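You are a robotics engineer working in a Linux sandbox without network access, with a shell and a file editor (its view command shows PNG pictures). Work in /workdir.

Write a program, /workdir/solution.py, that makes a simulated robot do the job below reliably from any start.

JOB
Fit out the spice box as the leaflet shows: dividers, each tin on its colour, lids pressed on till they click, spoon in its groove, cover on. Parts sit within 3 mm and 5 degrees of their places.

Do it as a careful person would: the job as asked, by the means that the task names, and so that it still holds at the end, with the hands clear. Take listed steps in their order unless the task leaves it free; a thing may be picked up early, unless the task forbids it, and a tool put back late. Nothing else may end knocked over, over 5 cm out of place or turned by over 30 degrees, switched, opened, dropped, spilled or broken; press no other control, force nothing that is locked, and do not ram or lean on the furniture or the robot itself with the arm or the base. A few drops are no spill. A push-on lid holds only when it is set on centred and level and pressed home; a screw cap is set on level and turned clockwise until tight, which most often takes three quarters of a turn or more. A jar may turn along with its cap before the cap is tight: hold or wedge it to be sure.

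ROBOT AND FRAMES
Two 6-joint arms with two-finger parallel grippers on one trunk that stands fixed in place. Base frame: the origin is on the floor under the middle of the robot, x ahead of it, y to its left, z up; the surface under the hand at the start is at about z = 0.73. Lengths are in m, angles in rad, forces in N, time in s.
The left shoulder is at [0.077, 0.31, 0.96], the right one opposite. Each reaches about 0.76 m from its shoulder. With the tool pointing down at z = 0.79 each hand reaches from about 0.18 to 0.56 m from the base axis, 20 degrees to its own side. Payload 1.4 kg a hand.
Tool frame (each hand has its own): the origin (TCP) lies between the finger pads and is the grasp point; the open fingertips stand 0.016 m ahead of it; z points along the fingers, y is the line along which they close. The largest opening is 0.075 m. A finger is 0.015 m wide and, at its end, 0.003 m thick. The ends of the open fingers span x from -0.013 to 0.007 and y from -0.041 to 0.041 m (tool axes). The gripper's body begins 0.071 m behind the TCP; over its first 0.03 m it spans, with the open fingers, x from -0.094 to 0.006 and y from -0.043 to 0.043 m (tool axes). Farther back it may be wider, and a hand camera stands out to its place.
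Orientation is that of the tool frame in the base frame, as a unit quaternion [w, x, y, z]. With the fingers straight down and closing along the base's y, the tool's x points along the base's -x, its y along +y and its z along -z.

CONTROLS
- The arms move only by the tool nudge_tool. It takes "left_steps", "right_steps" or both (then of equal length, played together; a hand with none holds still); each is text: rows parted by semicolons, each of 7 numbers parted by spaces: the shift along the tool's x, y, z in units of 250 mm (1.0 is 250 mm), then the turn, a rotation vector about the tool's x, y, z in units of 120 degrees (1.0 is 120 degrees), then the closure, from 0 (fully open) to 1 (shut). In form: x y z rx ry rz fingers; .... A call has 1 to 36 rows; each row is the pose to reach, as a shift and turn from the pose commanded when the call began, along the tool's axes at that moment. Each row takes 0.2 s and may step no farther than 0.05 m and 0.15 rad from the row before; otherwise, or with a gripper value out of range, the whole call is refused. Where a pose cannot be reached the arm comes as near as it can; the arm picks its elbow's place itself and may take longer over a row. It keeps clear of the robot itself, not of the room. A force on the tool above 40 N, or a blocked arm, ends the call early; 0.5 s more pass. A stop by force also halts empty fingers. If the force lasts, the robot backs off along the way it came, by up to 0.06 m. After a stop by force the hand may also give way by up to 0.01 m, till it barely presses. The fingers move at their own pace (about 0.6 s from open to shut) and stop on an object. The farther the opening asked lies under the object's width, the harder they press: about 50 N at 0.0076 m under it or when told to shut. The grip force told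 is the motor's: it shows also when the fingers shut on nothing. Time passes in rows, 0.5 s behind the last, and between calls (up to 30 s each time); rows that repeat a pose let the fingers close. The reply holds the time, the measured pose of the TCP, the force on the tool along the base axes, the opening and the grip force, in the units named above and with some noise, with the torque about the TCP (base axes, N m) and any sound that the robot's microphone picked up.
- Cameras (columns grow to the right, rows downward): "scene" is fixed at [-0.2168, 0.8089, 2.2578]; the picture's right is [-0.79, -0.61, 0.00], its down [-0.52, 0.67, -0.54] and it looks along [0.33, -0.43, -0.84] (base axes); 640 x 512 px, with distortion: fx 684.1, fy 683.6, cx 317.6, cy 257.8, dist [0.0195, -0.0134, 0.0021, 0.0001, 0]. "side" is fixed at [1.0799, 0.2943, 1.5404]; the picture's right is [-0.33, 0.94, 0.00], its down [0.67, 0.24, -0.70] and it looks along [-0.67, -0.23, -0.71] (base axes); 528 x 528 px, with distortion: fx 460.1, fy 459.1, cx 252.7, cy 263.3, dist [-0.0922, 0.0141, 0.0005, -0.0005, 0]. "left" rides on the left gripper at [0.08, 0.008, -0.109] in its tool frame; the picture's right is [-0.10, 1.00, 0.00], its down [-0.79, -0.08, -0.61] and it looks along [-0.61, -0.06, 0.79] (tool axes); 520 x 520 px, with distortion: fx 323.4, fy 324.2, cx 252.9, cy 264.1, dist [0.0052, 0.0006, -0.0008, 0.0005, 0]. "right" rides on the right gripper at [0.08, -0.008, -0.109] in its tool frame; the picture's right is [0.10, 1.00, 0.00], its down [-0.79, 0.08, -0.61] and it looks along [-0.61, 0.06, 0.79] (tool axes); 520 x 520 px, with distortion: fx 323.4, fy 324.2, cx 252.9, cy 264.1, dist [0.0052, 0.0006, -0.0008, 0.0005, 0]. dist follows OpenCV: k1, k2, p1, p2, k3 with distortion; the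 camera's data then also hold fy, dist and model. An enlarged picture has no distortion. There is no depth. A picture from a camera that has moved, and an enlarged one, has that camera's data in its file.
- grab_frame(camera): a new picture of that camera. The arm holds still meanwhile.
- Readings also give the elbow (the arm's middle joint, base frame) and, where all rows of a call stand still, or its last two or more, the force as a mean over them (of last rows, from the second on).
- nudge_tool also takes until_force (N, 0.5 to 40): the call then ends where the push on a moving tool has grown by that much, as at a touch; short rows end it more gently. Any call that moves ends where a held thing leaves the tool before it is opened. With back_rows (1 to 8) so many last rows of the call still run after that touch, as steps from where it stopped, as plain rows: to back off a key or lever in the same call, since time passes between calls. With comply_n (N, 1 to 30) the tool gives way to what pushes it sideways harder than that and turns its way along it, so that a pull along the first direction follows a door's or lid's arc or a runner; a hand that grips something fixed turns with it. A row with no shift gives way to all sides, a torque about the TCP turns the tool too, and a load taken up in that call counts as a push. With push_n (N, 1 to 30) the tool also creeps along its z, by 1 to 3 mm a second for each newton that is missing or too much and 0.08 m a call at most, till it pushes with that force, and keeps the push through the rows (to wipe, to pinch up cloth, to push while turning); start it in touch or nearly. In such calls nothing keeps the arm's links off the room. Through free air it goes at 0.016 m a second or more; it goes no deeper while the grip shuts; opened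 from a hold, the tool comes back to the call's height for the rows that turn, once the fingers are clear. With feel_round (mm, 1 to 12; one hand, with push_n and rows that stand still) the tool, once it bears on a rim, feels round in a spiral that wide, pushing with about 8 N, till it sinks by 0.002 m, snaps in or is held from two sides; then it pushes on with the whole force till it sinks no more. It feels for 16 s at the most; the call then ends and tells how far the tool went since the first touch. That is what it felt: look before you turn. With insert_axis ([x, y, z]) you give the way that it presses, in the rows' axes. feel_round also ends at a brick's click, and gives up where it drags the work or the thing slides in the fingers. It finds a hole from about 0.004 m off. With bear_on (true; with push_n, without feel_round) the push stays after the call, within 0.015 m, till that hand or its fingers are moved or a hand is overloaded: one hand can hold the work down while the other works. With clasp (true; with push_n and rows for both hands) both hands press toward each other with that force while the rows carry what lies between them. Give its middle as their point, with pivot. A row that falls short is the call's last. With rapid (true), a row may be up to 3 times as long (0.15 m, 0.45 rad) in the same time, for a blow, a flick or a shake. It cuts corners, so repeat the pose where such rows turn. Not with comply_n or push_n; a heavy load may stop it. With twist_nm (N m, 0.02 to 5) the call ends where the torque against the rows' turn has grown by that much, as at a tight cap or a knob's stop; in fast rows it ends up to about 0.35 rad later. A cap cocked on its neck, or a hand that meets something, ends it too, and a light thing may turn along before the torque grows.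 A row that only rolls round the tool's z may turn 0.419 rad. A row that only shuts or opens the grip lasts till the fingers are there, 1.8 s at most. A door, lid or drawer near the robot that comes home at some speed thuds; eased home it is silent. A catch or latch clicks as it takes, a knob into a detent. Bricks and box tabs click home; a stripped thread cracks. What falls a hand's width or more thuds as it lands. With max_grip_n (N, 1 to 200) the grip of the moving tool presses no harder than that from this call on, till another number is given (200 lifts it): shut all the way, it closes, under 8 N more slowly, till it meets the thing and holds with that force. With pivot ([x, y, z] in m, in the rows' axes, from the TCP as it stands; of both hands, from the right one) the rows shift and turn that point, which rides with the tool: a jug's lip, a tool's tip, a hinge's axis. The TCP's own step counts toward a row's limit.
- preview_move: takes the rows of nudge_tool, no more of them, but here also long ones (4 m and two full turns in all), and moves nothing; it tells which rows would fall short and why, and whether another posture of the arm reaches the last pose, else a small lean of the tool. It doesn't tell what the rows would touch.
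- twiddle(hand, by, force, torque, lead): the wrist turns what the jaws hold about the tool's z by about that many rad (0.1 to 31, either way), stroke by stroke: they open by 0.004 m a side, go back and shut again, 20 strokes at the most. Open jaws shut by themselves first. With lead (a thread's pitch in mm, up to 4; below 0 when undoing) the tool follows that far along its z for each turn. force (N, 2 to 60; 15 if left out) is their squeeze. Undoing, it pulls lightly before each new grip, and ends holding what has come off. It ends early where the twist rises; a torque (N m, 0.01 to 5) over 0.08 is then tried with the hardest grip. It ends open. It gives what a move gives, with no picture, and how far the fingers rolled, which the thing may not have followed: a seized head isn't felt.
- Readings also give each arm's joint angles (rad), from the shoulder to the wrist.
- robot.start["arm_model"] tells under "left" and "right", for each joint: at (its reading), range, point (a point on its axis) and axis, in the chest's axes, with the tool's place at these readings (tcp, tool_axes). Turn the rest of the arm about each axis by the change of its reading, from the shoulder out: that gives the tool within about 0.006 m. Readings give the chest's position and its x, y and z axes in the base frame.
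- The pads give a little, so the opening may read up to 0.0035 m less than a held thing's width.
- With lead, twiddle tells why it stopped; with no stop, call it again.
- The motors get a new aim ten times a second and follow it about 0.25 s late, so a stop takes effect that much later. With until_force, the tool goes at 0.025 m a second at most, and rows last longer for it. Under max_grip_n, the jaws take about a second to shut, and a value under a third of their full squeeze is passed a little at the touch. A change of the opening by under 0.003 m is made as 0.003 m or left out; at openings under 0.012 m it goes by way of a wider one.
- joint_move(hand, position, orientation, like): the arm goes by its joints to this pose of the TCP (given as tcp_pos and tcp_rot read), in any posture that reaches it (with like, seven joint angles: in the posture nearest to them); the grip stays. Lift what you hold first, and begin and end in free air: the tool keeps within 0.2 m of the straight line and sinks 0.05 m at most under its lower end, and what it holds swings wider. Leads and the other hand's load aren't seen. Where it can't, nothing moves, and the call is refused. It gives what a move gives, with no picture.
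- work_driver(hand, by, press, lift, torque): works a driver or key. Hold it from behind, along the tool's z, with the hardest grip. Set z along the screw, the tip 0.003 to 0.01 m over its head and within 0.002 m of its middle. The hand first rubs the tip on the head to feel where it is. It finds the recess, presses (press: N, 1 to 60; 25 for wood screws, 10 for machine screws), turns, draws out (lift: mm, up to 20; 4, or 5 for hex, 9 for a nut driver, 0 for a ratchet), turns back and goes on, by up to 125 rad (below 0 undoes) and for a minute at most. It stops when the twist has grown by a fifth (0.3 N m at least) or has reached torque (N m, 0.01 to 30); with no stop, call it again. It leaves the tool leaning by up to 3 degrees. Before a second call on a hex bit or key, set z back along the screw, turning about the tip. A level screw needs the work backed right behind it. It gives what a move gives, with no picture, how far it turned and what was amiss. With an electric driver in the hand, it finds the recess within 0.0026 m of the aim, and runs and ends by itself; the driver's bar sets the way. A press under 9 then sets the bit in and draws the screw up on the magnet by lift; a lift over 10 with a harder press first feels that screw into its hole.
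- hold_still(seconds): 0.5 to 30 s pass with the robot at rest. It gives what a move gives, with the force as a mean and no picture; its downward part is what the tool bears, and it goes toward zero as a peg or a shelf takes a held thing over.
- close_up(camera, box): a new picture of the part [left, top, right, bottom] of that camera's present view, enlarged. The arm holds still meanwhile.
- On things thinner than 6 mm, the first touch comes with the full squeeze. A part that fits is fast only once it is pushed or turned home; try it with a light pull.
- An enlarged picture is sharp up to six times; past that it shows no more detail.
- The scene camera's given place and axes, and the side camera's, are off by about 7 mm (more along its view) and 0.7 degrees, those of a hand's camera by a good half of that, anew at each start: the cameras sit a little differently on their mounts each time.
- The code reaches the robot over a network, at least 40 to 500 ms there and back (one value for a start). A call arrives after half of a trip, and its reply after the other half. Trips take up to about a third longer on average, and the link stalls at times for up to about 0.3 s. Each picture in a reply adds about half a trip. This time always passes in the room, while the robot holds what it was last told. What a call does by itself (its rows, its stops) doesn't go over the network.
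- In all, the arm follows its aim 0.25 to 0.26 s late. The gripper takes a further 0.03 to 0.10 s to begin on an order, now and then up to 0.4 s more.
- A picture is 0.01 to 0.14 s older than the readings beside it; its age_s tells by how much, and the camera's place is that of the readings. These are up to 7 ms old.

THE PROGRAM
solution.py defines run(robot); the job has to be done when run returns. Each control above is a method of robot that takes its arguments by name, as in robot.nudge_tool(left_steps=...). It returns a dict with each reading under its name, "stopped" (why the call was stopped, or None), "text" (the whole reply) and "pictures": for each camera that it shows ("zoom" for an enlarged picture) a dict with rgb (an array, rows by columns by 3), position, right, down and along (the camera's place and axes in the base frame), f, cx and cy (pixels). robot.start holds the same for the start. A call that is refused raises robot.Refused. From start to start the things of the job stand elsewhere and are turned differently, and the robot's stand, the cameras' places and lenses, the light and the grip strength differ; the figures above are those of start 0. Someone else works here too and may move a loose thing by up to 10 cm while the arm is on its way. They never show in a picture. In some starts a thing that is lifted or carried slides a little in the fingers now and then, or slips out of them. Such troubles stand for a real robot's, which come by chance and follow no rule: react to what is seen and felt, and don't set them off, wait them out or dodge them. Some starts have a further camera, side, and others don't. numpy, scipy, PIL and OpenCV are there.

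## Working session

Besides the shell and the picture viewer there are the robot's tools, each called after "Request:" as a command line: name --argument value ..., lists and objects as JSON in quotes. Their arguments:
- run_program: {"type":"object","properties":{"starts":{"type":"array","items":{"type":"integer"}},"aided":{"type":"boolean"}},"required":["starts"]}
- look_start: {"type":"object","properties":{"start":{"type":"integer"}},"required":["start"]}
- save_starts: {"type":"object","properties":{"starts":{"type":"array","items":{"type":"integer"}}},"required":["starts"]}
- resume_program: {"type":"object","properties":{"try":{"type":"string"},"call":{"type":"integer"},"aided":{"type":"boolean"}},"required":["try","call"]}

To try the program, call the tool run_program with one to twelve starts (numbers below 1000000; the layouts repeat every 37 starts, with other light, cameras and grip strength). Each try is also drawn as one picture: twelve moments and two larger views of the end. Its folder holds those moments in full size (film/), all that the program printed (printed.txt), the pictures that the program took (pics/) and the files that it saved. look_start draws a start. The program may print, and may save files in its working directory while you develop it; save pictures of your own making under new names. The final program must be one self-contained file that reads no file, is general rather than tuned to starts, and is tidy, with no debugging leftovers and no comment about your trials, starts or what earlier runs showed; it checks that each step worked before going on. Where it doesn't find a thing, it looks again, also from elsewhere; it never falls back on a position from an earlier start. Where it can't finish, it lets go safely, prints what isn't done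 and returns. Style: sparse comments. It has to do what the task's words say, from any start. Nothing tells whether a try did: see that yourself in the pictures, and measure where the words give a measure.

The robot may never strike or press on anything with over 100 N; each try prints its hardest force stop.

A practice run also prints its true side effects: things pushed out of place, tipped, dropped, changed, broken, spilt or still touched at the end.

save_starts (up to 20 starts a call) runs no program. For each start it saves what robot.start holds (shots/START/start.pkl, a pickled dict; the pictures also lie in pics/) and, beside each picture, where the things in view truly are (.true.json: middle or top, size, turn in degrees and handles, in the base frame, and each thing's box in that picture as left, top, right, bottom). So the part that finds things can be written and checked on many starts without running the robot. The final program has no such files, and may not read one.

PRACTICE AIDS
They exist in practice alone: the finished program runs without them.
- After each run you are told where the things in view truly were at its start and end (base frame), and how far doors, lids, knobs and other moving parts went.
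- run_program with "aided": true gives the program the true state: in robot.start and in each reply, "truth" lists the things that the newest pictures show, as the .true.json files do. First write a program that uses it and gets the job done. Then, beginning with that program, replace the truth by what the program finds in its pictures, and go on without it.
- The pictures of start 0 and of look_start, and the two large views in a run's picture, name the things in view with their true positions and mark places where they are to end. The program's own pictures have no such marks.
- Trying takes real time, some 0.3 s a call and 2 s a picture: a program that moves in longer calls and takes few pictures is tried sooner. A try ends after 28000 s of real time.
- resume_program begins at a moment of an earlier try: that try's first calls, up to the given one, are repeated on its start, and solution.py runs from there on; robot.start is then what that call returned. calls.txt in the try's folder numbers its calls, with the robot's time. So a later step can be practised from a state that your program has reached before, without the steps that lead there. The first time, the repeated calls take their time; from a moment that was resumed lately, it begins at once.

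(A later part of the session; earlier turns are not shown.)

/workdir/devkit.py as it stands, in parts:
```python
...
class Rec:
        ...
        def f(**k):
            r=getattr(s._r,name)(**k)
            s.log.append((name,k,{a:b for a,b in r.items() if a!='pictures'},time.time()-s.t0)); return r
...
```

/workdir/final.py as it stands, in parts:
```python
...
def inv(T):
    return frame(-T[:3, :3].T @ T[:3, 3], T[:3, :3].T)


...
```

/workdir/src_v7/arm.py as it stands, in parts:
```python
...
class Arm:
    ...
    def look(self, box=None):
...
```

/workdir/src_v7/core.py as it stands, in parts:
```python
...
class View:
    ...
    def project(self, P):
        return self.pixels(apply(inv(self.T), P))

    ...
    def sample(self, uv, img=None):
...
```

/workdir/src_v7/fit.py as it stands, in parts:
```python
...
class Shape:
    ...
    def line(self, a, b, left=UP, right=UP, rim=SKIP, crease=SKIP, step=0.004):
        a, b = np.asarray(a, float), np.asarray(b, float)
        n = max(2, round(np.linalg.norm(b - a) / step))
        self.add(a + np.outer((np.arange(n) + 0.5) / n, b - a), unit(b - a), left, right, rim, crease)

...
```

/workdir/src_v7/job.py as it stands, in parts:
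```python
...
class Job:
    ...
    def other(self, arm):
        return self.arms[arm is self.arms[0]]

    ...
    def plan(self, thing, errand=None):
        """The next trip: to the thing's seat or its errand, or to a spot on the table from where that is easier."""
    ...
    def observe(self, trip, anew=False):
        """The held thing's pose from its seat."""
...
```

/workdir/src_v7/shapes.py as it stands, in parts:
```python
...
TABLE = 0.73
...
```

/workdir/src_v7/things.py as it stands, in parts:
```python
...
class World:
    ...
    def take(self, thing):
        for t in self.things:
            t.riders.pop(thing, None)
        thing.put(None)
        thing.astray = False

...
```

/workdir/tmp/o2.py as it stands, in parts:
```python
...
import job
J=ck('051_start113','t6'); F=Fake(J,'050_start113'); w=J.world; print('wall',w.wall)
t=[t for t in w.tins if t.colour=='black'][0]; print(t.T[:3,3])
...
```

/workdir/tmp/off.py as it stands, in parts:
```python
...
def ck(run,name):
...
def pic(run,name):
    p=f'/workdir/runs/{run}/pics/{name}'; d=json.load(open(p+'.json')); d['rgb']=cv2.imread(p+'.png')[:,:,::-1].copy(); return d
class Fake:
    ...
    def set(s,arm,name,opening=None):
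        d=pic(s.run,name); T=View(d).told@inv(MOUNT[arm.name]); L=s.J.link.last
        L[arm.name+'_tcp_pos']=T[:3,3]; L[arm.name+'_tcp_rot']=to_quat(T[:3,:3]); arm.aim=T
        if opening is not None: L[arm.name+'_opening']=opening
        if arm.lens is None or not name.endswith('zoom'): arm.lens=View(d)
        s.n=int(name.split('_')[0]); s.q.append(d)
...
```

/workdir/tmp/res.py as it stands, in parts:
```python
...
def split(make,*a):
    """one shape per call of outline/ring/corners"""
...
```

View /workdir/tmp/a.png

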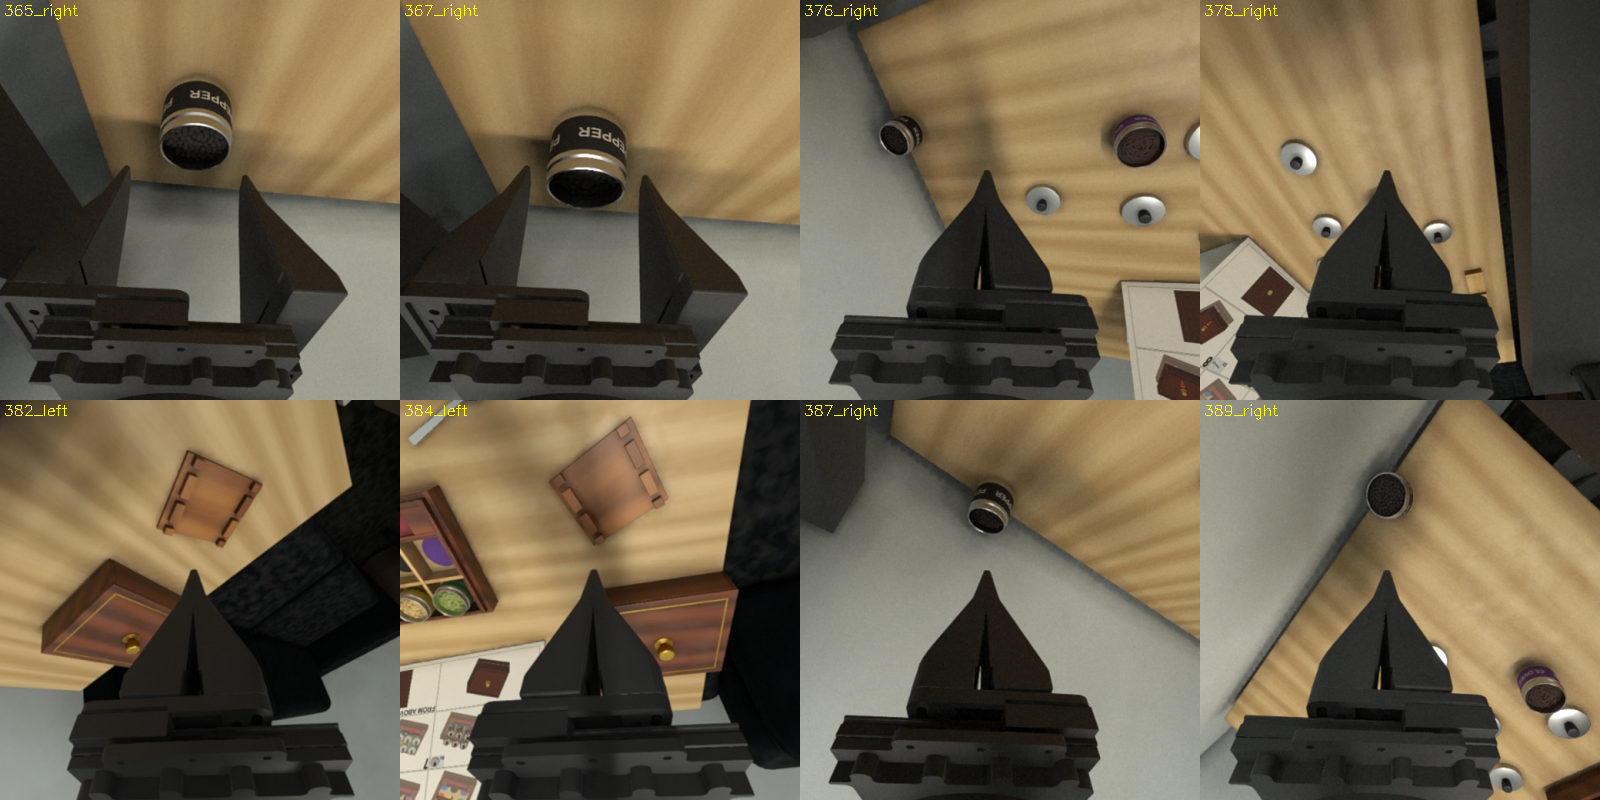

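```bash
cd /workdir && cat src/find.py; cat > tmp/o3.py <<'E'
from off import *
J=ck('051_start113','t6'); F=Fake(J,'050_start113'); w=J.world; arm=J.arms[1]; arm.skew=np.eye(4)
ims=[]
for n in ('365','376','387','389'):
    F.set(arm,n+'_right',0.0); v=arm.look()
    xs=np.arange(.15,.55,.001); ys=np.arange(-.52,-.34,.001)
    P=np.stack([*np.meshgrid(xs,ys),np.full((len(ys),len(xs)),TABLE)],-1)
    im=v.sample(v.project(P)).reshape(len(ys),len(xs),3)[:,:,::-1].astype(np.uint8).copy()
    for y in np.arange(-.5,-.35,.02):
        r=int(round((y+.52)*1000)); cv2.line(im,(0,r),(12,r),(0,0,255)); cv2.putText(im,'%d'%round(y*1000),(14,r+3),0,.3,(0,0,255))
    ims.append(cv2.resize(im,None,fx=2,fy=2)); print(v.T[:3,3]*1e3)
cv2.imwrite('/workdir/tmp/a.png',np.vstack([np.hstack(ims[:2]),np.hstack(ims[2:])]))
E
./py tmp/o3.py
```

```text
from shapes import *  #dev

AREA = (0.12, 0.86, -0.52, 0.62)


def patch(x0, x1, y0, y1, step):
    return lattice((x0, y0), (x1, y1), step)


def disc(r1, step, r0=0.0):
    P = patch(-r1, r1, -r1, r1, step)
    return P[(np.hypot(*P.T) <= r1 * 1.01) & (np.hypot(*P.T) >= r0)]


class Plan:
    """Views laid onto level planes and averaged, where patterns of materials can be sought."""

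    def __init__(self, views, area=AREA, cell=0.004, edge=0.19):
        self.views, self.cell, self.edge = views, cell, int(edge / cell) + 1
        xs, ys = (np.arange(a - self.edge * cell, b + self.edge * cell, cell) for a, b in (area[:2], area[2:]))
        self.xy = np.stack(np.meshgrid(xs, ys, indexing="ij"), -1)
        self.planes, self.layers = {}, {}

    def plane(self, view, height, radius=0):
        """The cells that a view sees at this height, their pixels and their weights."""
        P = np.insert(self.xy.reshape(-1, 2), 2, TABLE + height, 1)
        level = unit(view.T[:3, 3] - P) * [1, 1, 0]
        X = apply(inv(view.T), P + radius * unit(level))
        uv = view.pixels(X)
        cells = np.flatnonzero(view.clear(uv) & (X[:, 2] > 0.03))
        weight = np.clip(0.4 / np.linalg.norm(X[cells], axis=1), 0, 1) ** 2
        if radius:
            weight *= np.clip(3 * np.linalg.norm(level[cells], axis=1) - 0.6, 0, 1)
        return cells.astype(np.int32), (np.rint(uv[cells]) @ [1, view.w]).astype(np.int32), weight.astype(np.float32)

    def layer(self, material, z):
        """How like the material things look at height z; at (z, r), on the near side of an upright drum."""
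        if z not in self.planes:
            self.planes[z] = [self.plane(view, *np.atleast_1d(z)) for view in self.views]
        if (material, z) not in self.layers:
            total, seen = (np.full(self.xy.size // 2, prior, np.float32) for prior in (0.015, 0.05))
            for view, (cells, pixels, weight) in zip(self.views, self.planes[z]):
                total[cells] += weight * likeness(view, material, pixels)
                seen[cells] += weight
            self.layers[material, z] = (total / seen).reshape(self.xy.shape[:2])
        return self.layers[material, z]

    def scores(self, pattern, yaw=0.0):
        b, (n, m) = self.edge, self.xy.shape[:2]
        score = np.ones((n - 2 * b, m - 2 * b), np.float32)
        for material, z, points, weight in pattern:
            layer, total = self.layer(material, z), np.zeros_like(score)
            for i, j in np.rint(points @ rot(UP * yaw)[:2, :2].T / self.cell).astype(int):
                total += layer[b + i:n - b + i, b + j:m - b + j]
            score *= (total / len(points) * 0.95 + 0.05) ** weight
        return score

    def clutter(self):
        """The places where the table shows something other than its wood, or cannot be seen."""
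        return self.xy[self.layer("bare", 0.0) < 0.5]

    def seek(self, pattern, yaws=(0.0,), count=1, apart=0.04, taken=None):
        """The best places for a pattern, as (score, x, y, yaw); taken(xy) tells which are ruled out."""
        stack = np.array([self.scores(pattern, yaw) for yaw in yaws])
        best, turn, found = stack.max(0), stack.argmax(0), []
        xy = self.xy[self.edge:-self.edge, self.edge:-self.edge]
        if taken:
            best[taken(xy.reshape(-1, 2)).reshape(best.shape)] = -9
        for _ in range(count):
            at = np.unravel_index(np.argmax(best), best.shape)
            found.append((float(best[at]), *xy[at], yaws[turn[at]]))
            best[np.linalg.norm(xy - xy[at], axis=2) < apart] = -9
        return found


def bars(half, ys, step=0.008):
    return np.vstack([patch(-half, half, y, y, step) for y in ys])


def border(x, y, step):
    return np.vstack([bars(x, (-y, y), step), bars(y, (-x, x), step)[:, ::-1]])


BOX_PATTERN = ([(colour, FLOOR, disc(0.014, 0.014) + at, 0.08) for colour, at in SPOTS.items()]
               + [("felt", 0.028, bars(0.05, (-0.085, -0.073), 0.012), 0.25),
                  ("brown", 0.034, border(0.093, 0.0815, 0.015) - [0, 0.0185], 0.27)])
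FRAME_PATTERN = [("felt", 0.028, bars(0.05, (-0.085, -0.073), 0.012), 0.35),
                 ("brown", 0.034, border(0.093, 0.0815, 0.015) - [0, 0.0185], 0.4),
                 ("table", 0.03, border(0.125, 0.113, 0.03) - [0, 0.0185], 0.25)]
LID_PATTERN = [("steel", 0.008, disc(0.02, 0.004, 0.014), 0.5), ("knob", 0.018, disc(0.004, 0.004), 0.3),
               ("table", 0.008, disc(0.04, 0.008, 0.033), 0.2)]
RACK_PATTERN = [("brown", 0.008, bars(0.048, [-0.017]), 0.25), ("brown", 0.008, bars(0.048, [0.017]), 0.25),
                ("table", 0.028, bars(0.048, (-0.034, 0, 0.034)), 0.2), ("table", 0.008, border(0.072, 0.068, 0.016), 0.3)]
COVER_PATTERN = [("brown", 0.051, border(0.094, 0.082, 0.024), 0.4), ("brass", 0.064, disc(0.006, 0.004), 0.3),
                 ("table", 0.051, border(0.108, 0.098, 0.024), 0.3)]
SPOON_PATTERN = [("steel", 0.008, patch(-0.048, 0.02, 0, 0, 0.004), 0.3), ("steel", 0.008, disc(0.007, 0.004) + [0.038, 0], 0.3),
                 ("table", 0.008, patch(-0.048, 0.016, 0.014, 0.014, 0.008), 0.2),
                 ("table", 0.008, patch(-0.048, 0.016, -0.014, -0.014, 0.008), 0.2)]
LEAFLET_PATTERN = [("paper", 0.012, patch(0.007, 0.007, -0.2, 0.2, 0.016), 0.3),
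                   ("paper", 0.05, np.array([[0.029, y] for y in (-0.195, -0.17, -0.03, 0.025, 0.17, 0.195)]), 0.3),
                   ("table", 0.0, patch(-0.008, -0.008, -0.2, 0.2, 0.016), 0.2),
                   ("table", 0.012, np.array([[x, y] for x in (0, 0.016) for y in (-0.23, 0.23)]), 0.2)]


def tin_pattern(colour):
    return [(FILLINGS[colour], 0.035, disc(0.012, 0.004), 0.4), (colour, (0.019, 0.0237), disc(0.004, 0.004), 0.4),
            ("table", 0.035, disc(0.048, 0.008, 0.04), 0.2)]
[ 234.8 -200.   878.6]
[ 214.4 -162.1 1042.2]
[ 220.2 -173.7  945.5]
[ 252.3 -340.2 1052.6]
```

View /workdir/tmp/a.png

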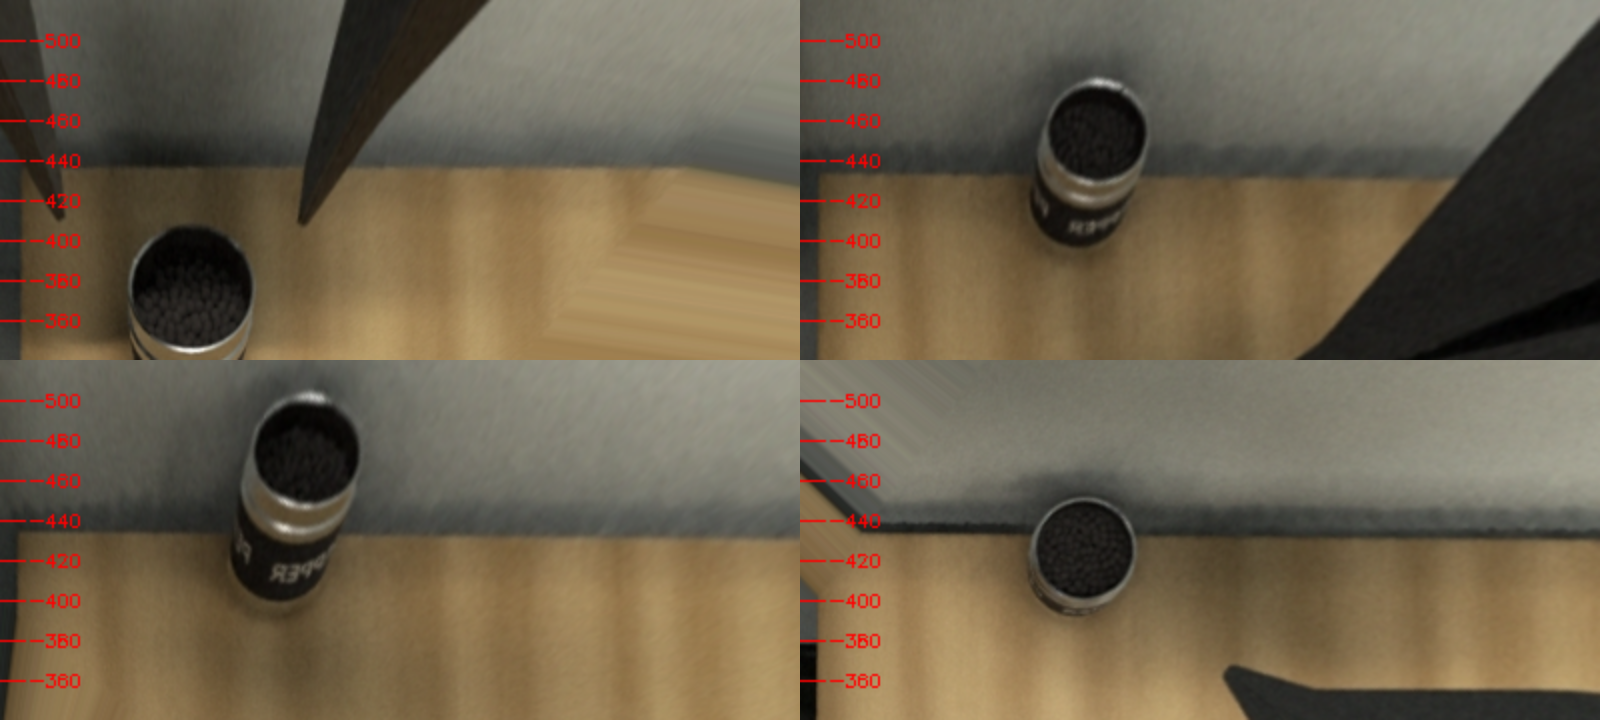

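```bash
cd /workdir && cat > tmp/o4.py <<'E'
from off import *
ims=[]
for run in ['051_start112','051_start117','051_start125','048_start59','048_start61','048_start63','048_start67','048_start70','048_start72','047_start42','047_start44','047_start46','047_start50','047_start54']:
    J=ck(run,'S')
    if J is None: continue
    F=Fake(J,run); w=J.world; arm=J.arms[1]; arm.skew=np.eye(4)
    ns=sorted(f[:-4] for f in os.listdir(f'/workdir/runs/{run}/pics') if f.endswith('_right.png') and 20<int(f.split('_')[0])<45)[:2]
    row=[]
    for n in ns:
        F.set(arm,n,0.0); v=arm.look()
        xs=np.arange(.25,.65,.001); ys=w.wall+np.arange(-.05,.0155,.001)
        P=np.stack([*np.meshgrid(xs,ys),np.full((len(ys),len(xs)),TABLE)],-1)
        im=v.sample(v.project(P)).reshape(len(ys),len(xs),3)[:,:,::-1].astype(np.uint8).copy()
        for r in (50,30,10): cv2.line(im,(0,r),(400 if 0 else 25,r),(0,0,255)); cv2.line(im,(200,r),(210,r),(0,0,255))
        cv2.putText(im,'%s %d'%(run[-3:],w.wall*1000),(30,10),0,.3,(0,0,255)); row.append(cv2.resize(im,None,fx=1.6,fy=1.6))
    ims.append(np.hstack(row))
cv2.imwrite('/workdir/tmp/a.png',np.vstack(ims))
E
./py tmp/o4.py
cat > tmp/o5.py <<'E'
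from off import *
J=ck('051_start112','d0'); F=Fake(J,'050_start112'); w=J.world
d=w.dividers[1]; trip=J.plan(d); print(trip.arm.name,np.degrees(trip.grasp.lean),trip.grasp.T[:3,3]*1e3)
trip.held=inv(trip.grasp.T); w.take(d); trip.arm.holding=.001
for a in J.arms: a.skew=np.eye(4)
ns=sorted(int(f.split('_')[0]) for f in os.listdir('/workdir/runs/050_start112/pics') if f.endswith('_left.png')); zs=sorted(int(f.split('_')[0]) for f in os.listdir('/workdir/runs/050_start112/pics') if f.endswith('_zoom.png'))
for k,z in enumerate(z for z in zs if 100<z<180):
    a=max(n for n in ns if n<z)
    F.set(trip.arm,f'{a:03d}_left',.004); F.set(J.other(trip.arm),f'{z:03d}_zoom',.075)
    J.observe(trip,a in(101,132,154,176))
E
./py tmp/o5.py | cut -c1-200; grep -n "short" -A22 runs/051_start112/notes.txt | head -50 | cut -c1-130
```

```text
left 0.0 [12.   0.  19.7]
  obs 1.5 -0.5 52.3 0.1 -0.8 0.3 | 0.77/126 -0.4 -0.1 2.1 0.1 -0.4 -0.0 | 0.90/654 1.2 -0.1 0.4 -0.1 0.1 -0.1 0.84/729 2.1 -2.6 0.2 -0.1 -0.1 0.5 | F -1.8 c 102
  obs 3.1 0.1 32.2 0.2 -2.9 -0.2 | 0.71/92 0.0 -0.0 1.5 0.1 -3.0 -0.0 | 0.76/585 -0.0 0.1 -0.0 -0.0 -0.1 0.1 0.90/614 -0.5 -1.3 -0.5 0.0 -0.0 0.1 | F -1.8 c 105
  obs 1.7 5.7 27.9 1.4 -0.2 0.1 | 0.70/85 0.0 0.1 1.5 -0.0 -2.7 -0.2 | 0.81/511 -0.3 -0.0 -0.1 -0.0 -0.0 -0.1 0.87/638 1.6 0.1 -0.7 -0.1 -0.2 -0.0 | F -1.8 c 109
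  obs 2.2 2.7 24.7 1.6 -4.6 -0.1 | 0.82/105 0.3 -0.1 -0.6 0.0 -6.9 0.0 | 0.80/490 -0.1 0.2 -0.2 -0.0 -0.1 0.0 0.89/638 0.6 -0.8 -0.1 -0.0 -0.1 0.1 | F -1.8 c 112
  obs 1.3 -0.6 20.9 1.3 -6.1 -0.2 | 0.75/95 0.7 0.1 -0.7 0.0 -7.7 0.0 | 0.78/472 -0.1 0.2 -0.1 0.0 -0.1 0.0 0.86/573 -0.7 -0.2 0.9 -0.0 0.1 0.1 | F -1.8 c 116
  obs -1.2 -0.3 14.2 0.4 -5.1 -0.2 | 0.72/72 0.4 0.2 -4.6 0.0 -10.3 -0.1 | 0.78/423 -0.1 -0.0 -0.1 -0.0 -0.1 -0.0 0.82/562 -0.6 0.4 -1.5 0.1 0.1 0.0 | F -1.8 c 119
  obs -1.0 -0.1 14.0 0.5 -5.4 -0.2 | 0.66/65 0.7 0.2 -4.7 0.1 -11.4 -0.1 | 0.77/412 -0.1 0.0 -0.1 -0.0 -0.0 -0.0 0.82/564 0.4 0.1 -0.8 -0.0 -0.0 -0.0 | F -1.8 c 122
  obs -0.9 0.2 13.5 1.0 -6.0 -0.2 | 0.65/62 0.7 0.2 -4.8 0.1 -12.3 -0.1 | 0.77/411 -0.0 0.1 -0.2 -0.0 -0.1 -0.0 0.82/560 -0.1 -0.4 -0.4 0.0 -0.1 0.1 | F -1.8 c 126
  obs -0.6 -0.1 44.1 0.6 -8.6 -0.1 | 0.47/71 1.4 0.3 -5.4 0.1 -14.7 -0.2 | 0.75/626 -0.1 0.3 -0.1 -0.0 -0.0 0.0 0.84/646 -0.4 -0.8 2.7 -0.1 0.0 -0.0 | F -1.8 c 130
  obs 1.5 1.1 26.4 0.6 -5.2 0.5 | 0.88/88 4.8 -0.1 -10.3 0.1 -17.0 -0.1 | 0.82/616 0.5 0.3 0.1 -0.2 0.0 -0.1 0.77/433 -0.7 -0.5 -0.4 -0.0 -0.1 0.1 | F -1.8 c 134
  obs -0.7 -0.7 13.4 0.3 -3.8 -0.2 | 0.95/84 4.3 -0.1 -10.3 0.1 -16.4 -0.1 | 0.73/350 0.1 -0.0 0.0 0.0 -0.0 -0.0 0.80/562 -0.3 0.0 0.9 0.0 0.1 0.0 | F -1.8 c 137
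  obs -0.4 0.6 8.4 0.7 -3.9 -0.2 | 0.93/82 4.6 0.0 -10.4 0.1 -17.1 -0.1 | 0.72/313 -0.1 0.1 0.1 0.1 -0.1 -0.0 0.79/539 0.0 0.2 -1.6 0.4 -0.1 0.0 | F -1.8 c 140
  obs -1.5 0.6 9.1 0.9 -1.4 -0.3 | 0.80/70 4.3 0.1 -10.4 0.1 -17.0 -0.2 | 0.68/289 -0.1 0.0 0.0 0.1 -0.1 -0.0 0.80/548 -0.1 -0.7 -1.7 0.2 -0.0 0.1 | F -1.8 c 144
  obs -1.6 0.6 9.0 1.0 -1.4 -0.4 | 0.89/78 5.1 0.1 -10.6 0.1 -18.5 -0.2 | 0.77/296 -0.1 -0.0 -0.1 0.0 -0.0 0.0 0.82/567 -0.2 0.2 -0.2 -0.2 -0.0 -0.0 | F -1.8 c 147
  obs -3.4 -1.6 48.4 -0.5 -1.0 -0.1 | 0.60/57 5.1 0.1 -10.7 0.1 -18.5 -0.2 | 0.79/522 0.0 -0.1 -0.0 -0.1 0.1 0.1 0.87/659 0.6 1.5 3.0 -0.5 0.1 -0.2 | F -1.8 c 151
  obs 0.9 0.0 29.3 0.3 -0.8 -0.0 | 0.69/59 9.1 0.0 -13.6 0.1 -19.6 -0.2 | 0.86/610 -0.7 -0.0 -0.2 -0.3 -0.0 0.0 0.76/381 0.4 -0.2 -0.2 -0.1 0.1 -0.0 | F -1.8 c 155
  obs 2.4 2.2 18.9 0.7 -1.3 0.0 | 1.00/86 9.2 -0.1 -13.6 0.1 -20.0 -0.3 | 0.74/336 0.3 -0.4 0.0 -0.0 -0.0 -0.1 0.82/570 -0.4 -1.1 -0.1 0.0 0.0 0.1 | F -1.8 c 158
  obs 1.8 0.9 9.6 0.6 -0.2 -0.3 | 0.99/85 8.7 -0.1 -13.6 0.1 -19.2 -0.3 | 0.76/304 0.4 -0.2 -0.0 -0.0 -0.0 0.0 0.81/526 -0.2 0.1 -0.1 0.0 -0.0 -0.0 | F -1.8 c 161
  obs 1.9 1.1 8.6 1.3 -0.4 -0.5 | 1.00/86 8.7 -0.1 -13.6 0.1 -19.3 -0.3 | 0.79/305 -0.1 0.0 -0.1 -0.0 -0.0 -0.0 0.81/526 0.3 -0.8 -1.6 0.0 -0.1 0.1 | F -1.8 c 165
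  obs 2.3 1.0 8.1 1.2 -1.1 -0.5 | 1.00/86 8.9 -0.1 -13.7 0.1 -19.8 -0.3 | 0.77/297 -0.0 -0.0 -0.1 -0.0 -0.0 -0.0 0.81/521 0.1 -0.6 -0.7 -0.0 -0.1 0.1 | F -1.8 c 168
  obs -7.3 -6.4 40.6 -0.3 -0.3 0.1 | 0.90/84 8.9 -0.2 -13.7 0.1 -19.8 -0.3 | 0.79/454 0.1 0.0 0.1 0.0 -0.0 -0.0 0.88/665 -0.0 2.6 3.7 0.2 0.2 -0.3 | F -1.8 c 173
  obs 15.0 10.6 23.0 3.7 -2.1 0.1 | 0.81/71 9.0 -0.1 -15.3 0.1 -19.4 -0.4 | 0.88/636 -0.5 -0.8 -1.0 -0.3 -0.2 0.0 0.79/378 0.4 0.8 -0.1 0.1 -0.1 -0.0 | F -1.8 c 177
17:short divider left final cost 0.42 lean 0 bend 2.19 1.06 t 165.5 call 71
18- rack 0.81/430 -1.6 0.7 0.7 0.1 0.1 0.2
19- seen 0.96/159 -0.2 0.0 -0.0 0.0 -0.0 -0.1 z 8.4 c 74
20- seen 0.83/138 0.1 0.9 0.0 -0.0 -0.0 -0.1 z 8.4 c 76
21- down -1.1 [-0.7, 0.0, 2.5]
22- trim 0 0.2 -0.6 1.1 0.1
23- grip 0.0043 51.5
24-  obs 0.6 -0.3 52.4 0.1 -0.8 0.5 | 0.77/122 -0.5 -0.2 1.3 -0.0 0.1 0.0 | 0.91/668 1.2 -0.4 0.4 -0.5 0.1 -0.1 0.80/711 0.6 -2.1 
25-  obs 1.7 0.2 33.6 0.1 0.8 -0.3 | 0.65/87 -0.9 -0.2 1.4 -0.0 0.9 -0.0 | 0.65/520 0.1 0.0 0.2 -0.0 0.0 0.1 0.90/608 -0.6 -0.6 -0
26-  obs 2.5 -0.0 24.1 -0.1 -3.1 -0.2 | 0.66/95 -0.3 -0.1 0.7 -0.0 -1.8 -0.0 | 0.74/505 -0.0 0.1 0.2 -0.0 0.0 -0.0 0.85/547 -0.8 -
27-  obs 2.0 1.6 24.8 0.2 -3.8 0.3 | 0.71/93 -0.0 -0.0 0.3 -0.1 -3.7 -0.1 | 0.74/484 0.2 -0.2 0.2 -0.0 0.0 0.0 0.88/574 -0.0 -0.1 
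28-  obs 1.7 2.8 25.7 0.9 -2.3 0.0 | 0.67/85 -0.0 0.0 0.2 -0.1 -3.8 -0.2 | 0.76/477 -0.0 0.1 0.2 -0.0 0.0 -0.0 0.83/596 0.8 -0.0 -
29-  obs 1.5 2.5 25.7 1.0 -2.2 -0.2 | 0.61/76 -0.0 0.1 0.2 -0.1 -3.8 -0.2 | 0.75/470 0.0 -0.0 0.2 -0.0 0.0 0.0 0.82/591 0.7 -0.3 -
30-  obs 1.7 1.3 24.8 1.5 -2.3 0.2 | 0.66/86 0.2 0.1 0.2 -0.1 -3.8 -0.2 | 0.76/472 -0.0 0.0 0.2 -0.0 0.0 -0.0 0.88/599 0.1 -0.3 0.
31-  obs -0.6 -0.4 19.4 0.8 -3.7 -0.3 | 0.60/75 0.5 0.0 -0.1 -0.1 -5.4 -0.3 | 0.75/450 0.1 -0.1 0.2 -0.0 0.0 -0.0 0.85/553 -0.3 0.
32-  obs 0.1 0.1 8.1 -0.3 -0.3 -0.0 | 0.80/67 0.8 0.0 -0.0 -0.1 -5.1 -0.3 | 0.71/362 0.0 -0.0 0.2 -0.0 0.0 -0.0 0.77/465 0.6 2.0 0
33-  obs 0.1 -0.2 0.0 0.0 0.1 0.0 | 0.90/63 0.9 0.0 -0.1 -0.1 -5.4 -0.2 | 0.68/307 0.0 0.0 0.2 0.1 -0.1 -0.1 0.84/486 -0.7 0.3 -0.
34-  rests -0.7 -0.2 -0.7 -0.3 -0.1 0.2 | 1.00/284 | 0.74/659 0.1 0.3 0.2 0.1 -0.1 -0.1 0.88/672 0.4 -0.2 1.6 0.0 0.0 0.1 c 113
35-   self/others 0.99/284:-0.6,-0.2
36:short divider left final cost 1.08 lean 10 bend 2.36 0.86 t 271.6 call 114
37- rack 0.67/234 0.4 0.6 -0.4 -0.1 -0.0 -0.4
38- seen 0.88/137 -0.2 0.0 0.1 0.0 -0.0 -0.1 z 8.2 c 117
39- seen 0.74/125 -0.3 1.2 -0.1 -0.0 -0.0 0.2 z 8.1 c 119
40- down -1.6 [-0.2, -0.3, 2.6]
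41- trim 1 0.2 -0.2 0.4 0.1
42- grip 0.0043 51.7
43-  obs -1.6 1.1 51.6 0.4 -0.1 0.3 | 0.84/206 0.2 0.1 0.8 0.1 -0.4 -0.0 | 0.94/781 0.6 0.4 0.0 -0.1 -0.1 0.0 0.85/916 0.5 -1.1 0.
44-  obs 2.7 -0.7 34.6 0.1 -0.2 -0.1 | 0.88/215 0.1 0.1 0.9 0.2 -0.3 -0.0 | 0.82/867 0.0 -0.0 -0.0 0.0 -0.0 0.0 0.94/742 -1.0 -1.8
45-  obs -0.3 0.6 22.1 0.1 -0.0 -0.1 | 0.90/200 0.1 0.2 1.0 0.3 -0.4 -0.1 | 0.81/816 -0.0 -0.0 0.0 0.0 0.0 -0.0 0.93/712 -0.3 0.3 
46-  obs 0.2 0.7 12.5 0.1 -0.1 0.0 | 0.91/165 0.1 0.2 1.0 0.3 -0.4 -0.1 | 0.81/795 -0.0 -0.0 -0.0 0.0 0.0 0.0 0.93/668 0.3 0.5 -0.
47-  obs 0.2 0.6 2.0 0.1 -0.1 -0.0 | 0.97/128 0.1 0.2 1.0 0.3 -0.5 -0.1 | 0.79/756 0.1 -0.2 -0.0 0.0 0.0 0.0 0.91/624 0.3 0.5 -0.1
48-  obs 0.1 0.2 -0.2 0.3 0.1 -0.0 | 0.99/103 0.1 0.2 1.1 0.3 -0.5 -0.2 | 0.79/744 -0.1 0.1 -0.0 0.0 0.0 0.0 0.89/610 0.4 0.4 -0.5
49-  rests -0.8 0.2 -0.2 0.2 -0.0 -0.0 | 1.00/277 | 0.83/936 0.2 0.1 0.1 0.0 -0.0 -0.0 0.95/813 -0.6 0.1 2.1 0.1 0.2 -0.0 c 145
50-   self/others 0.99/274:-0.7,0.1
51-red tin right final cost 0.28 lean 10 bend 2.28 1.08 t 344.6 call 146
52- seen 0.79/96 2.4 1.3 0.1 0.0 0.0 -0.0 z 0.8 c 149
53- seen 0.69/86 0.4 0.9 0.1 -0.0 -0.0 0.0 z 0.9 c 151
54- down -1.2 [-0.1, 0.7, 2.6]
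55- trim 2 -0.6 0.2 -0.2 0.1
56- grip 0.0452 52.2
57-  obs -4.1 0.3 60.9 0.3 -0.4 0.4 | 0.85/125 -0.3 0.0 -0.7 0.1 -0.0 0.1 | 0.74/574 -0.5 -2.5 -0.4 0.2 -0.0 0.2 0.84/1093 -0.1 1.
58-  obs -0.7 -1.6 36.4 -0.2 0.1 0.1 | 0.85/130 -0.4 -0.0 -0.6 0.1 -0.0 0.1 | 0.85/1070 -0.1 -0.1 -0.0 0.0 -0.0 0.0 0.73/541 0.6 -
```

View /workdir/tmp/a.png

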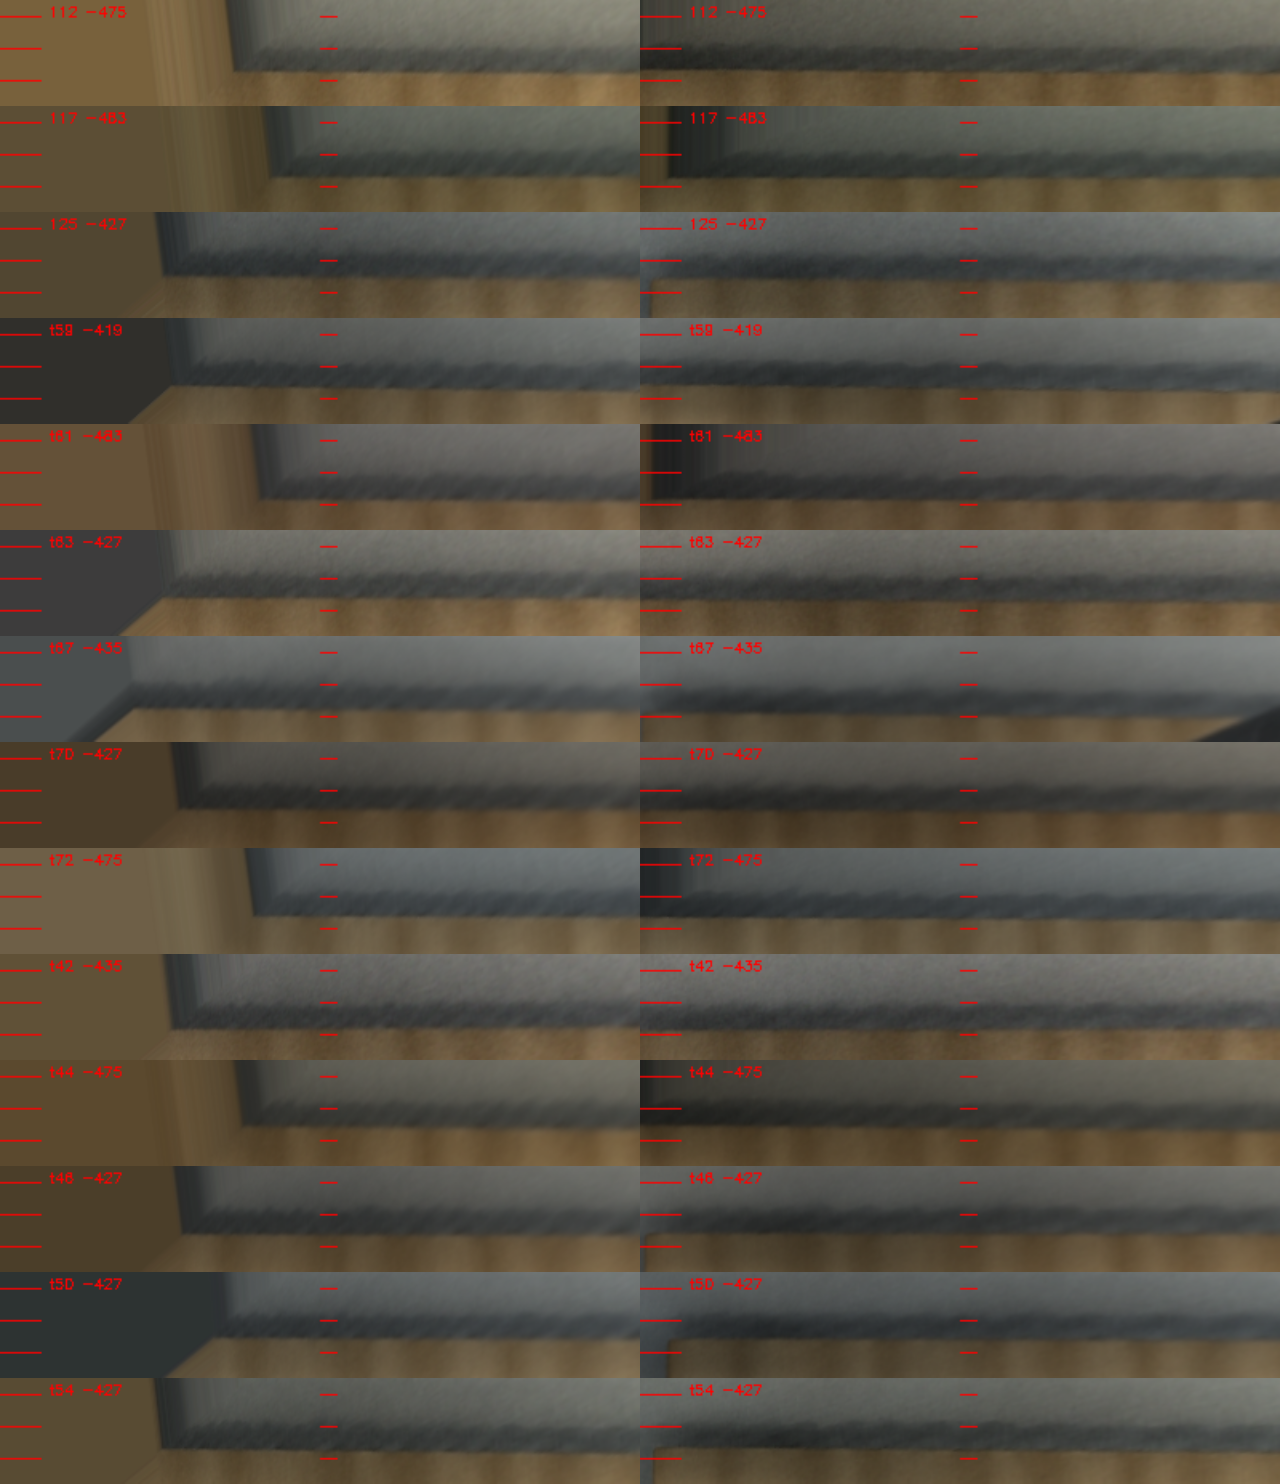

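```bash
cd /workdir && ./py - <<'E'
import cv2,numpy as np
r=[cv2.imread(f'tmp/off/d{n:04d}.png') for n in (102,126,147,168)]
r=[cv2.resize(np.hstack([i[:, :520][100:420,150:470], i[:,520:][0:320,100:420]]),None,fx=1.5,fy=1.5,interpolation=cv2.INTER_CUBIC) for i in r]
cv2.imwrite('tmp/a.png',np.vstack([np.hstack(r[:2]),np.hstack(r[2:])]))
E
grep -n "def divider_shape" -A20 src/shapes.py; cat src/fit.py | sed -n 95,217p
```

```text
116:def divider_shape(half, notches=()):
117-    """A divider, from the middle of its lower edge; without notches on top it has one below."""
118-    s, foot = Shape(), oblong(-half, half, -0.0024, 0.0024)
119-    ends = [-half, *(x + dx for x in notches for dx in (-0.003, 0.003)), half]
120-    for x0, x1 in zip(ends[::2], ends[1::2]):
121-        s.outline(oblong(x0 + 0.0002, x1 - 0.0002, -0.0024, 0.0024), 0.0258, rim=ANY, crease=-LIGHTER, step=0.0015)
122-    s.outline(foot, 0.0002, rim=ANY, face="foot", step=0.003)
123-    s.corners(foot, 0.001, 0.025, ANY)
124-    low = 0.014 if notches else 0.001
125-    for x, side in itertools.product(ends[1:-1] or (-0.003, 0.003), (1, -1)):
126-        s.line((x, side * 0.0024, low), (x, side * 0.0024, low + 0.011), (0, side, 0), (0, side, 0), crease=ANY, step=0.0015)
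127-    s.block((-half + 0.0005, -0.0021, 0.0005), (half - 0.0005, 0.0021, 0.0255))
128-    return s
129-
130-
131-def rack_shape():
132-    s = Shape()
133-    s.outline(oblong(-0.054, 0.054, -0.0475, 0.0475), 0.006, rim=contrast("brown", "table"))
134-    for x0, x1 in ((-0.0475, -0.0365), (0.0365, 0.0475)):
135-        for y0, y1 in ((-0.0475, -0.0375), (-0.0305, -0.0035), (0.0035, 0.0305), (0.0375, 0.0475)):
136-            s.outline(oblong(x0, x1, y0, y1), 0.016, crease=-LIGHTER, rim=ANY)
class Group:
    """Shapes that keep their poses to each other."""

    def __init__(self, parts):
        self.parts = parts

    def edges(self, eye):
        found = []
        for shape, T in self.parts:
            P, D, want, trust = shape.edges(apply(inv(T), eye))
            found.append((apply(T, P), D @ T[:3, :3].T, want, trust))
        return [np.concatenate(c) for c in zip(*found)]

    def hides(self, eye, P, grow=0.0):
        return np.any([shape.hides(apply(inv(T), eye), apply(inv(T), P), grow) for shape, T in self.parts], 0)


class Trace:
    """A shape's visible edges in one view, with the picture's contrast across each of them."""

    def __init__(self, view, shape, T, others, reach):
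        self.view = view
        eye = apply(inv(T), view.T[:3, 3])
        P, D, want, trust = shape.edges(eye)
        W = apply(T, P)
        ok = (apply(inv(view.T), W)[:, 2] > 0.02) & view.clear(view.project(W)) & ~shape.hides(eye, P, -0.0001)
        for other, pose in others:
            ok[ok] = ~other.hides(apply(inv(pose), view.T[:3, 3]), apply(inv(pose), W[ok]), 0.001)
        along = view.project(apply(T, P + 1e-4 * D)) - view.project(W)
        scale = view.f[0] / np.linalg.norm(P - eye, axis=1)
        ok &= np.linalg.norm(along, axis=1) > 2e-5 * scale
        self.P, self.trust, self.scale, want, along = P[ok], trust[ok], scale[ok], want[ok], unit(along[ok])
        self.uv, self.normal = view.project(W[ok]), np.column_stack([-along[:, 1], along[:, 0]])
        if not ok.any():
            return
        self.span = int(np.clip(reach * np.median(self.scale), 3, 70))
        self.steps = np.arange(-self.span, self.span + 1.0)
        at = self.uv[:, None] + self.normal[:, None] * np.arange(-self.span - 2, self.span + 3)[:, None]
        strip = sum(view.sample(at + k * along[:, None]) for k in (-1.5, -0.5, 0.5, 1.5)) / 4
        self.slope = strip[:, 2:] - strip[:, :-2]
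        logs = np.log(strip + 12)
        change = logs[:, 3:-1] - logs[:, 1:-3]
        score = np.where(want.any(1)[:, None], np.einsum("nsc,nc->ns", change, want), np.linalg.norm(change, axis=2))
        self.score = np.maximum(score, 0) * view.clear(at[:, 2:-2])

    def jacobian(self, T):
        """How each edge moves across itself, in pixels, with a twist of the thing."""
        C = inv(self.view.T) @ T
        X, n = apply(C, self.P), self.normal * self.view.f
        g = np.column_stack([n, -np.sum(n * X[:, :2], 1) / X[:, 2]]) / X[:, 2:] @ C[:3, :3]
        return np.hstack([g, np.cross(self.P, g)])

    def match(self, faint):
        s, i = self.score, np.arange(len(self.P))
        peak = (s >= np.roll(s, 1, 1)) & (s >= np.roll(s, -1, 1)) & (s > faint)
        best = np.argmax(peak * s ** 0.5 * np.exp(-1.5 * (self.steps / self.span) ** 2), 1)
        self.found = peak[i, best] & (np.abs(self.steps[best]) < self.span)
        line = np.einsum("nsc,nc->ns", self.slope, unit(self.slope[i, best + 1]))
        a, b, c = line[i, best], line[i, best + 1], line[i, best + 2]
        fine = np.clip(0.5 * (c - a) / np.maximum(2 * b - a - c, 1e-3), -0.8, 0.8)
        self.seen = self.uv + self.normal * (self.steps[best] + fine)[:, None]
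        self.weight = self.found * self.trust * np.minimum(s[i, best] / (3 * faint), 1)

    def miss(self, T):
        return np.sum((self.seen - self.view.project(apply(T, self.P))) * self.normal, 1)


class Fit:
    """The pose T that lays a shape's edges on those in the views, near a guess.

    The guess's spread `sigma` and the range to `search` are twists of the frame `about`, given in the shape's.
    """

    def __init__(self, views, shape, guess, sigma, others=(), search=None, reach=(0.003, 0.0015, 0.001), faint=0.05,
                 about=np.eye(4)):
        R = about[:3, :3]
        self.basis = np.block([[R, np.cross(about[:3, 3], R.T).T], [0 * R, R]])
        self.T, self.support, self.count, self.sought, self.info = guess, 0.0, 0, 0, np.zeros((6, 6))
        self.look = lambda r: [t for t in (Trace(v, shape, self.T, others, r) for v in views) if len(t.P)]
        if search is not None:
            self.search(np.asarray(search, float))
        prior = np.linalg.inv(self.basis * np.square(sigma) @ self.basis.T)
        for r in reach:
            self.traces = self.look(r)
            if not self.traces:
                self.support = self.count = 0
                return
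            for t in self.traces:
                t.match(faint)
            weight = np.concatenate([t.weight for t in self.traces])
            span = np.concatenate([np.full(len(t.P), t.span) for t in self.traces])
            J = np.vstack([t.jacobian(self.T) for t in self.traces])
            for soft in (0.4, 0.3, 0.2, 0.15, 0.15):
                miss = np.concatenate([t.miss(self.T) for t in self.traces])
                w = weight / (1 + (miss / (soft * span)) ** 2) ** 2
                self.info = (J.T * w) @ J
                pull = (J.T * w) @ miss - prior @ untwist(inv(guess) @ self.T)
                self.T = self.T @ twist(np.linalg.solve(self.info + prior, pull))
        self.good = (weight > 0) & (np.abs(miss) < np.maximum(0.3 * span, 0.9))
        self.support, self.count, self.sought = self.good.mean(), int(self.good.sum()), len(self.good)
        self.spread = np.sqrt(np.diag(np.linalg.inv(self.info + prior)))

    def search(self, half):
        """Move to the best pose on a grid of this half width in each of the six freedoms."""
        traces = self.look(0.001)
        if not traces:
            return
        lever = np.r_[1, 1, 1, np.full(3, max(np.linalg.norm(t.P, axis=1).max() for t in traces))]
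        used = np.count_nonzero(half)
        cell = max((np.prod(2 * (half * lever)[half > 0]) / 6000) ** (1 / used), 0.0005)
        axes = [np.linspace(-h, h, 1 + 2 * int(np.ceil(h * k / cell))) for h, k in zip(half, lever)]
        grid = np.stack(np.meshgrid(*axes), -1).reshape(-1, 6).astype(np.float32)
        total = np.zeros(len(grid))
        for t in self.look(np.linalg.norm(half * lever) + 0.001):
            score = (t.score / (t.score + 0.2)).astype(np.float32)
            wide = int(cell * np.median(t.scale) / 2)
            score = cv2.dilate(score, np.ones((1, 2 * wide + 1), np.uint8))
            score = np.pad(score, ((0, 0), (1, 1)))
            J = (t.jacobian(self.T) @ self.basis).astype(np.float32)
            for i in range(len(J)):
                total += score[i, np.clip(grid @ J[i] + t.span + 1.5, 0, 2 * t.span + 2).astype(int)]
        best = np.argmax(total * (1 - 0.03 * np.sum((grid / np.maximum(half, 1e-9)) ** 2, 1)))
        self.T = self.T @ twist(self.basis @ grid[best])
```

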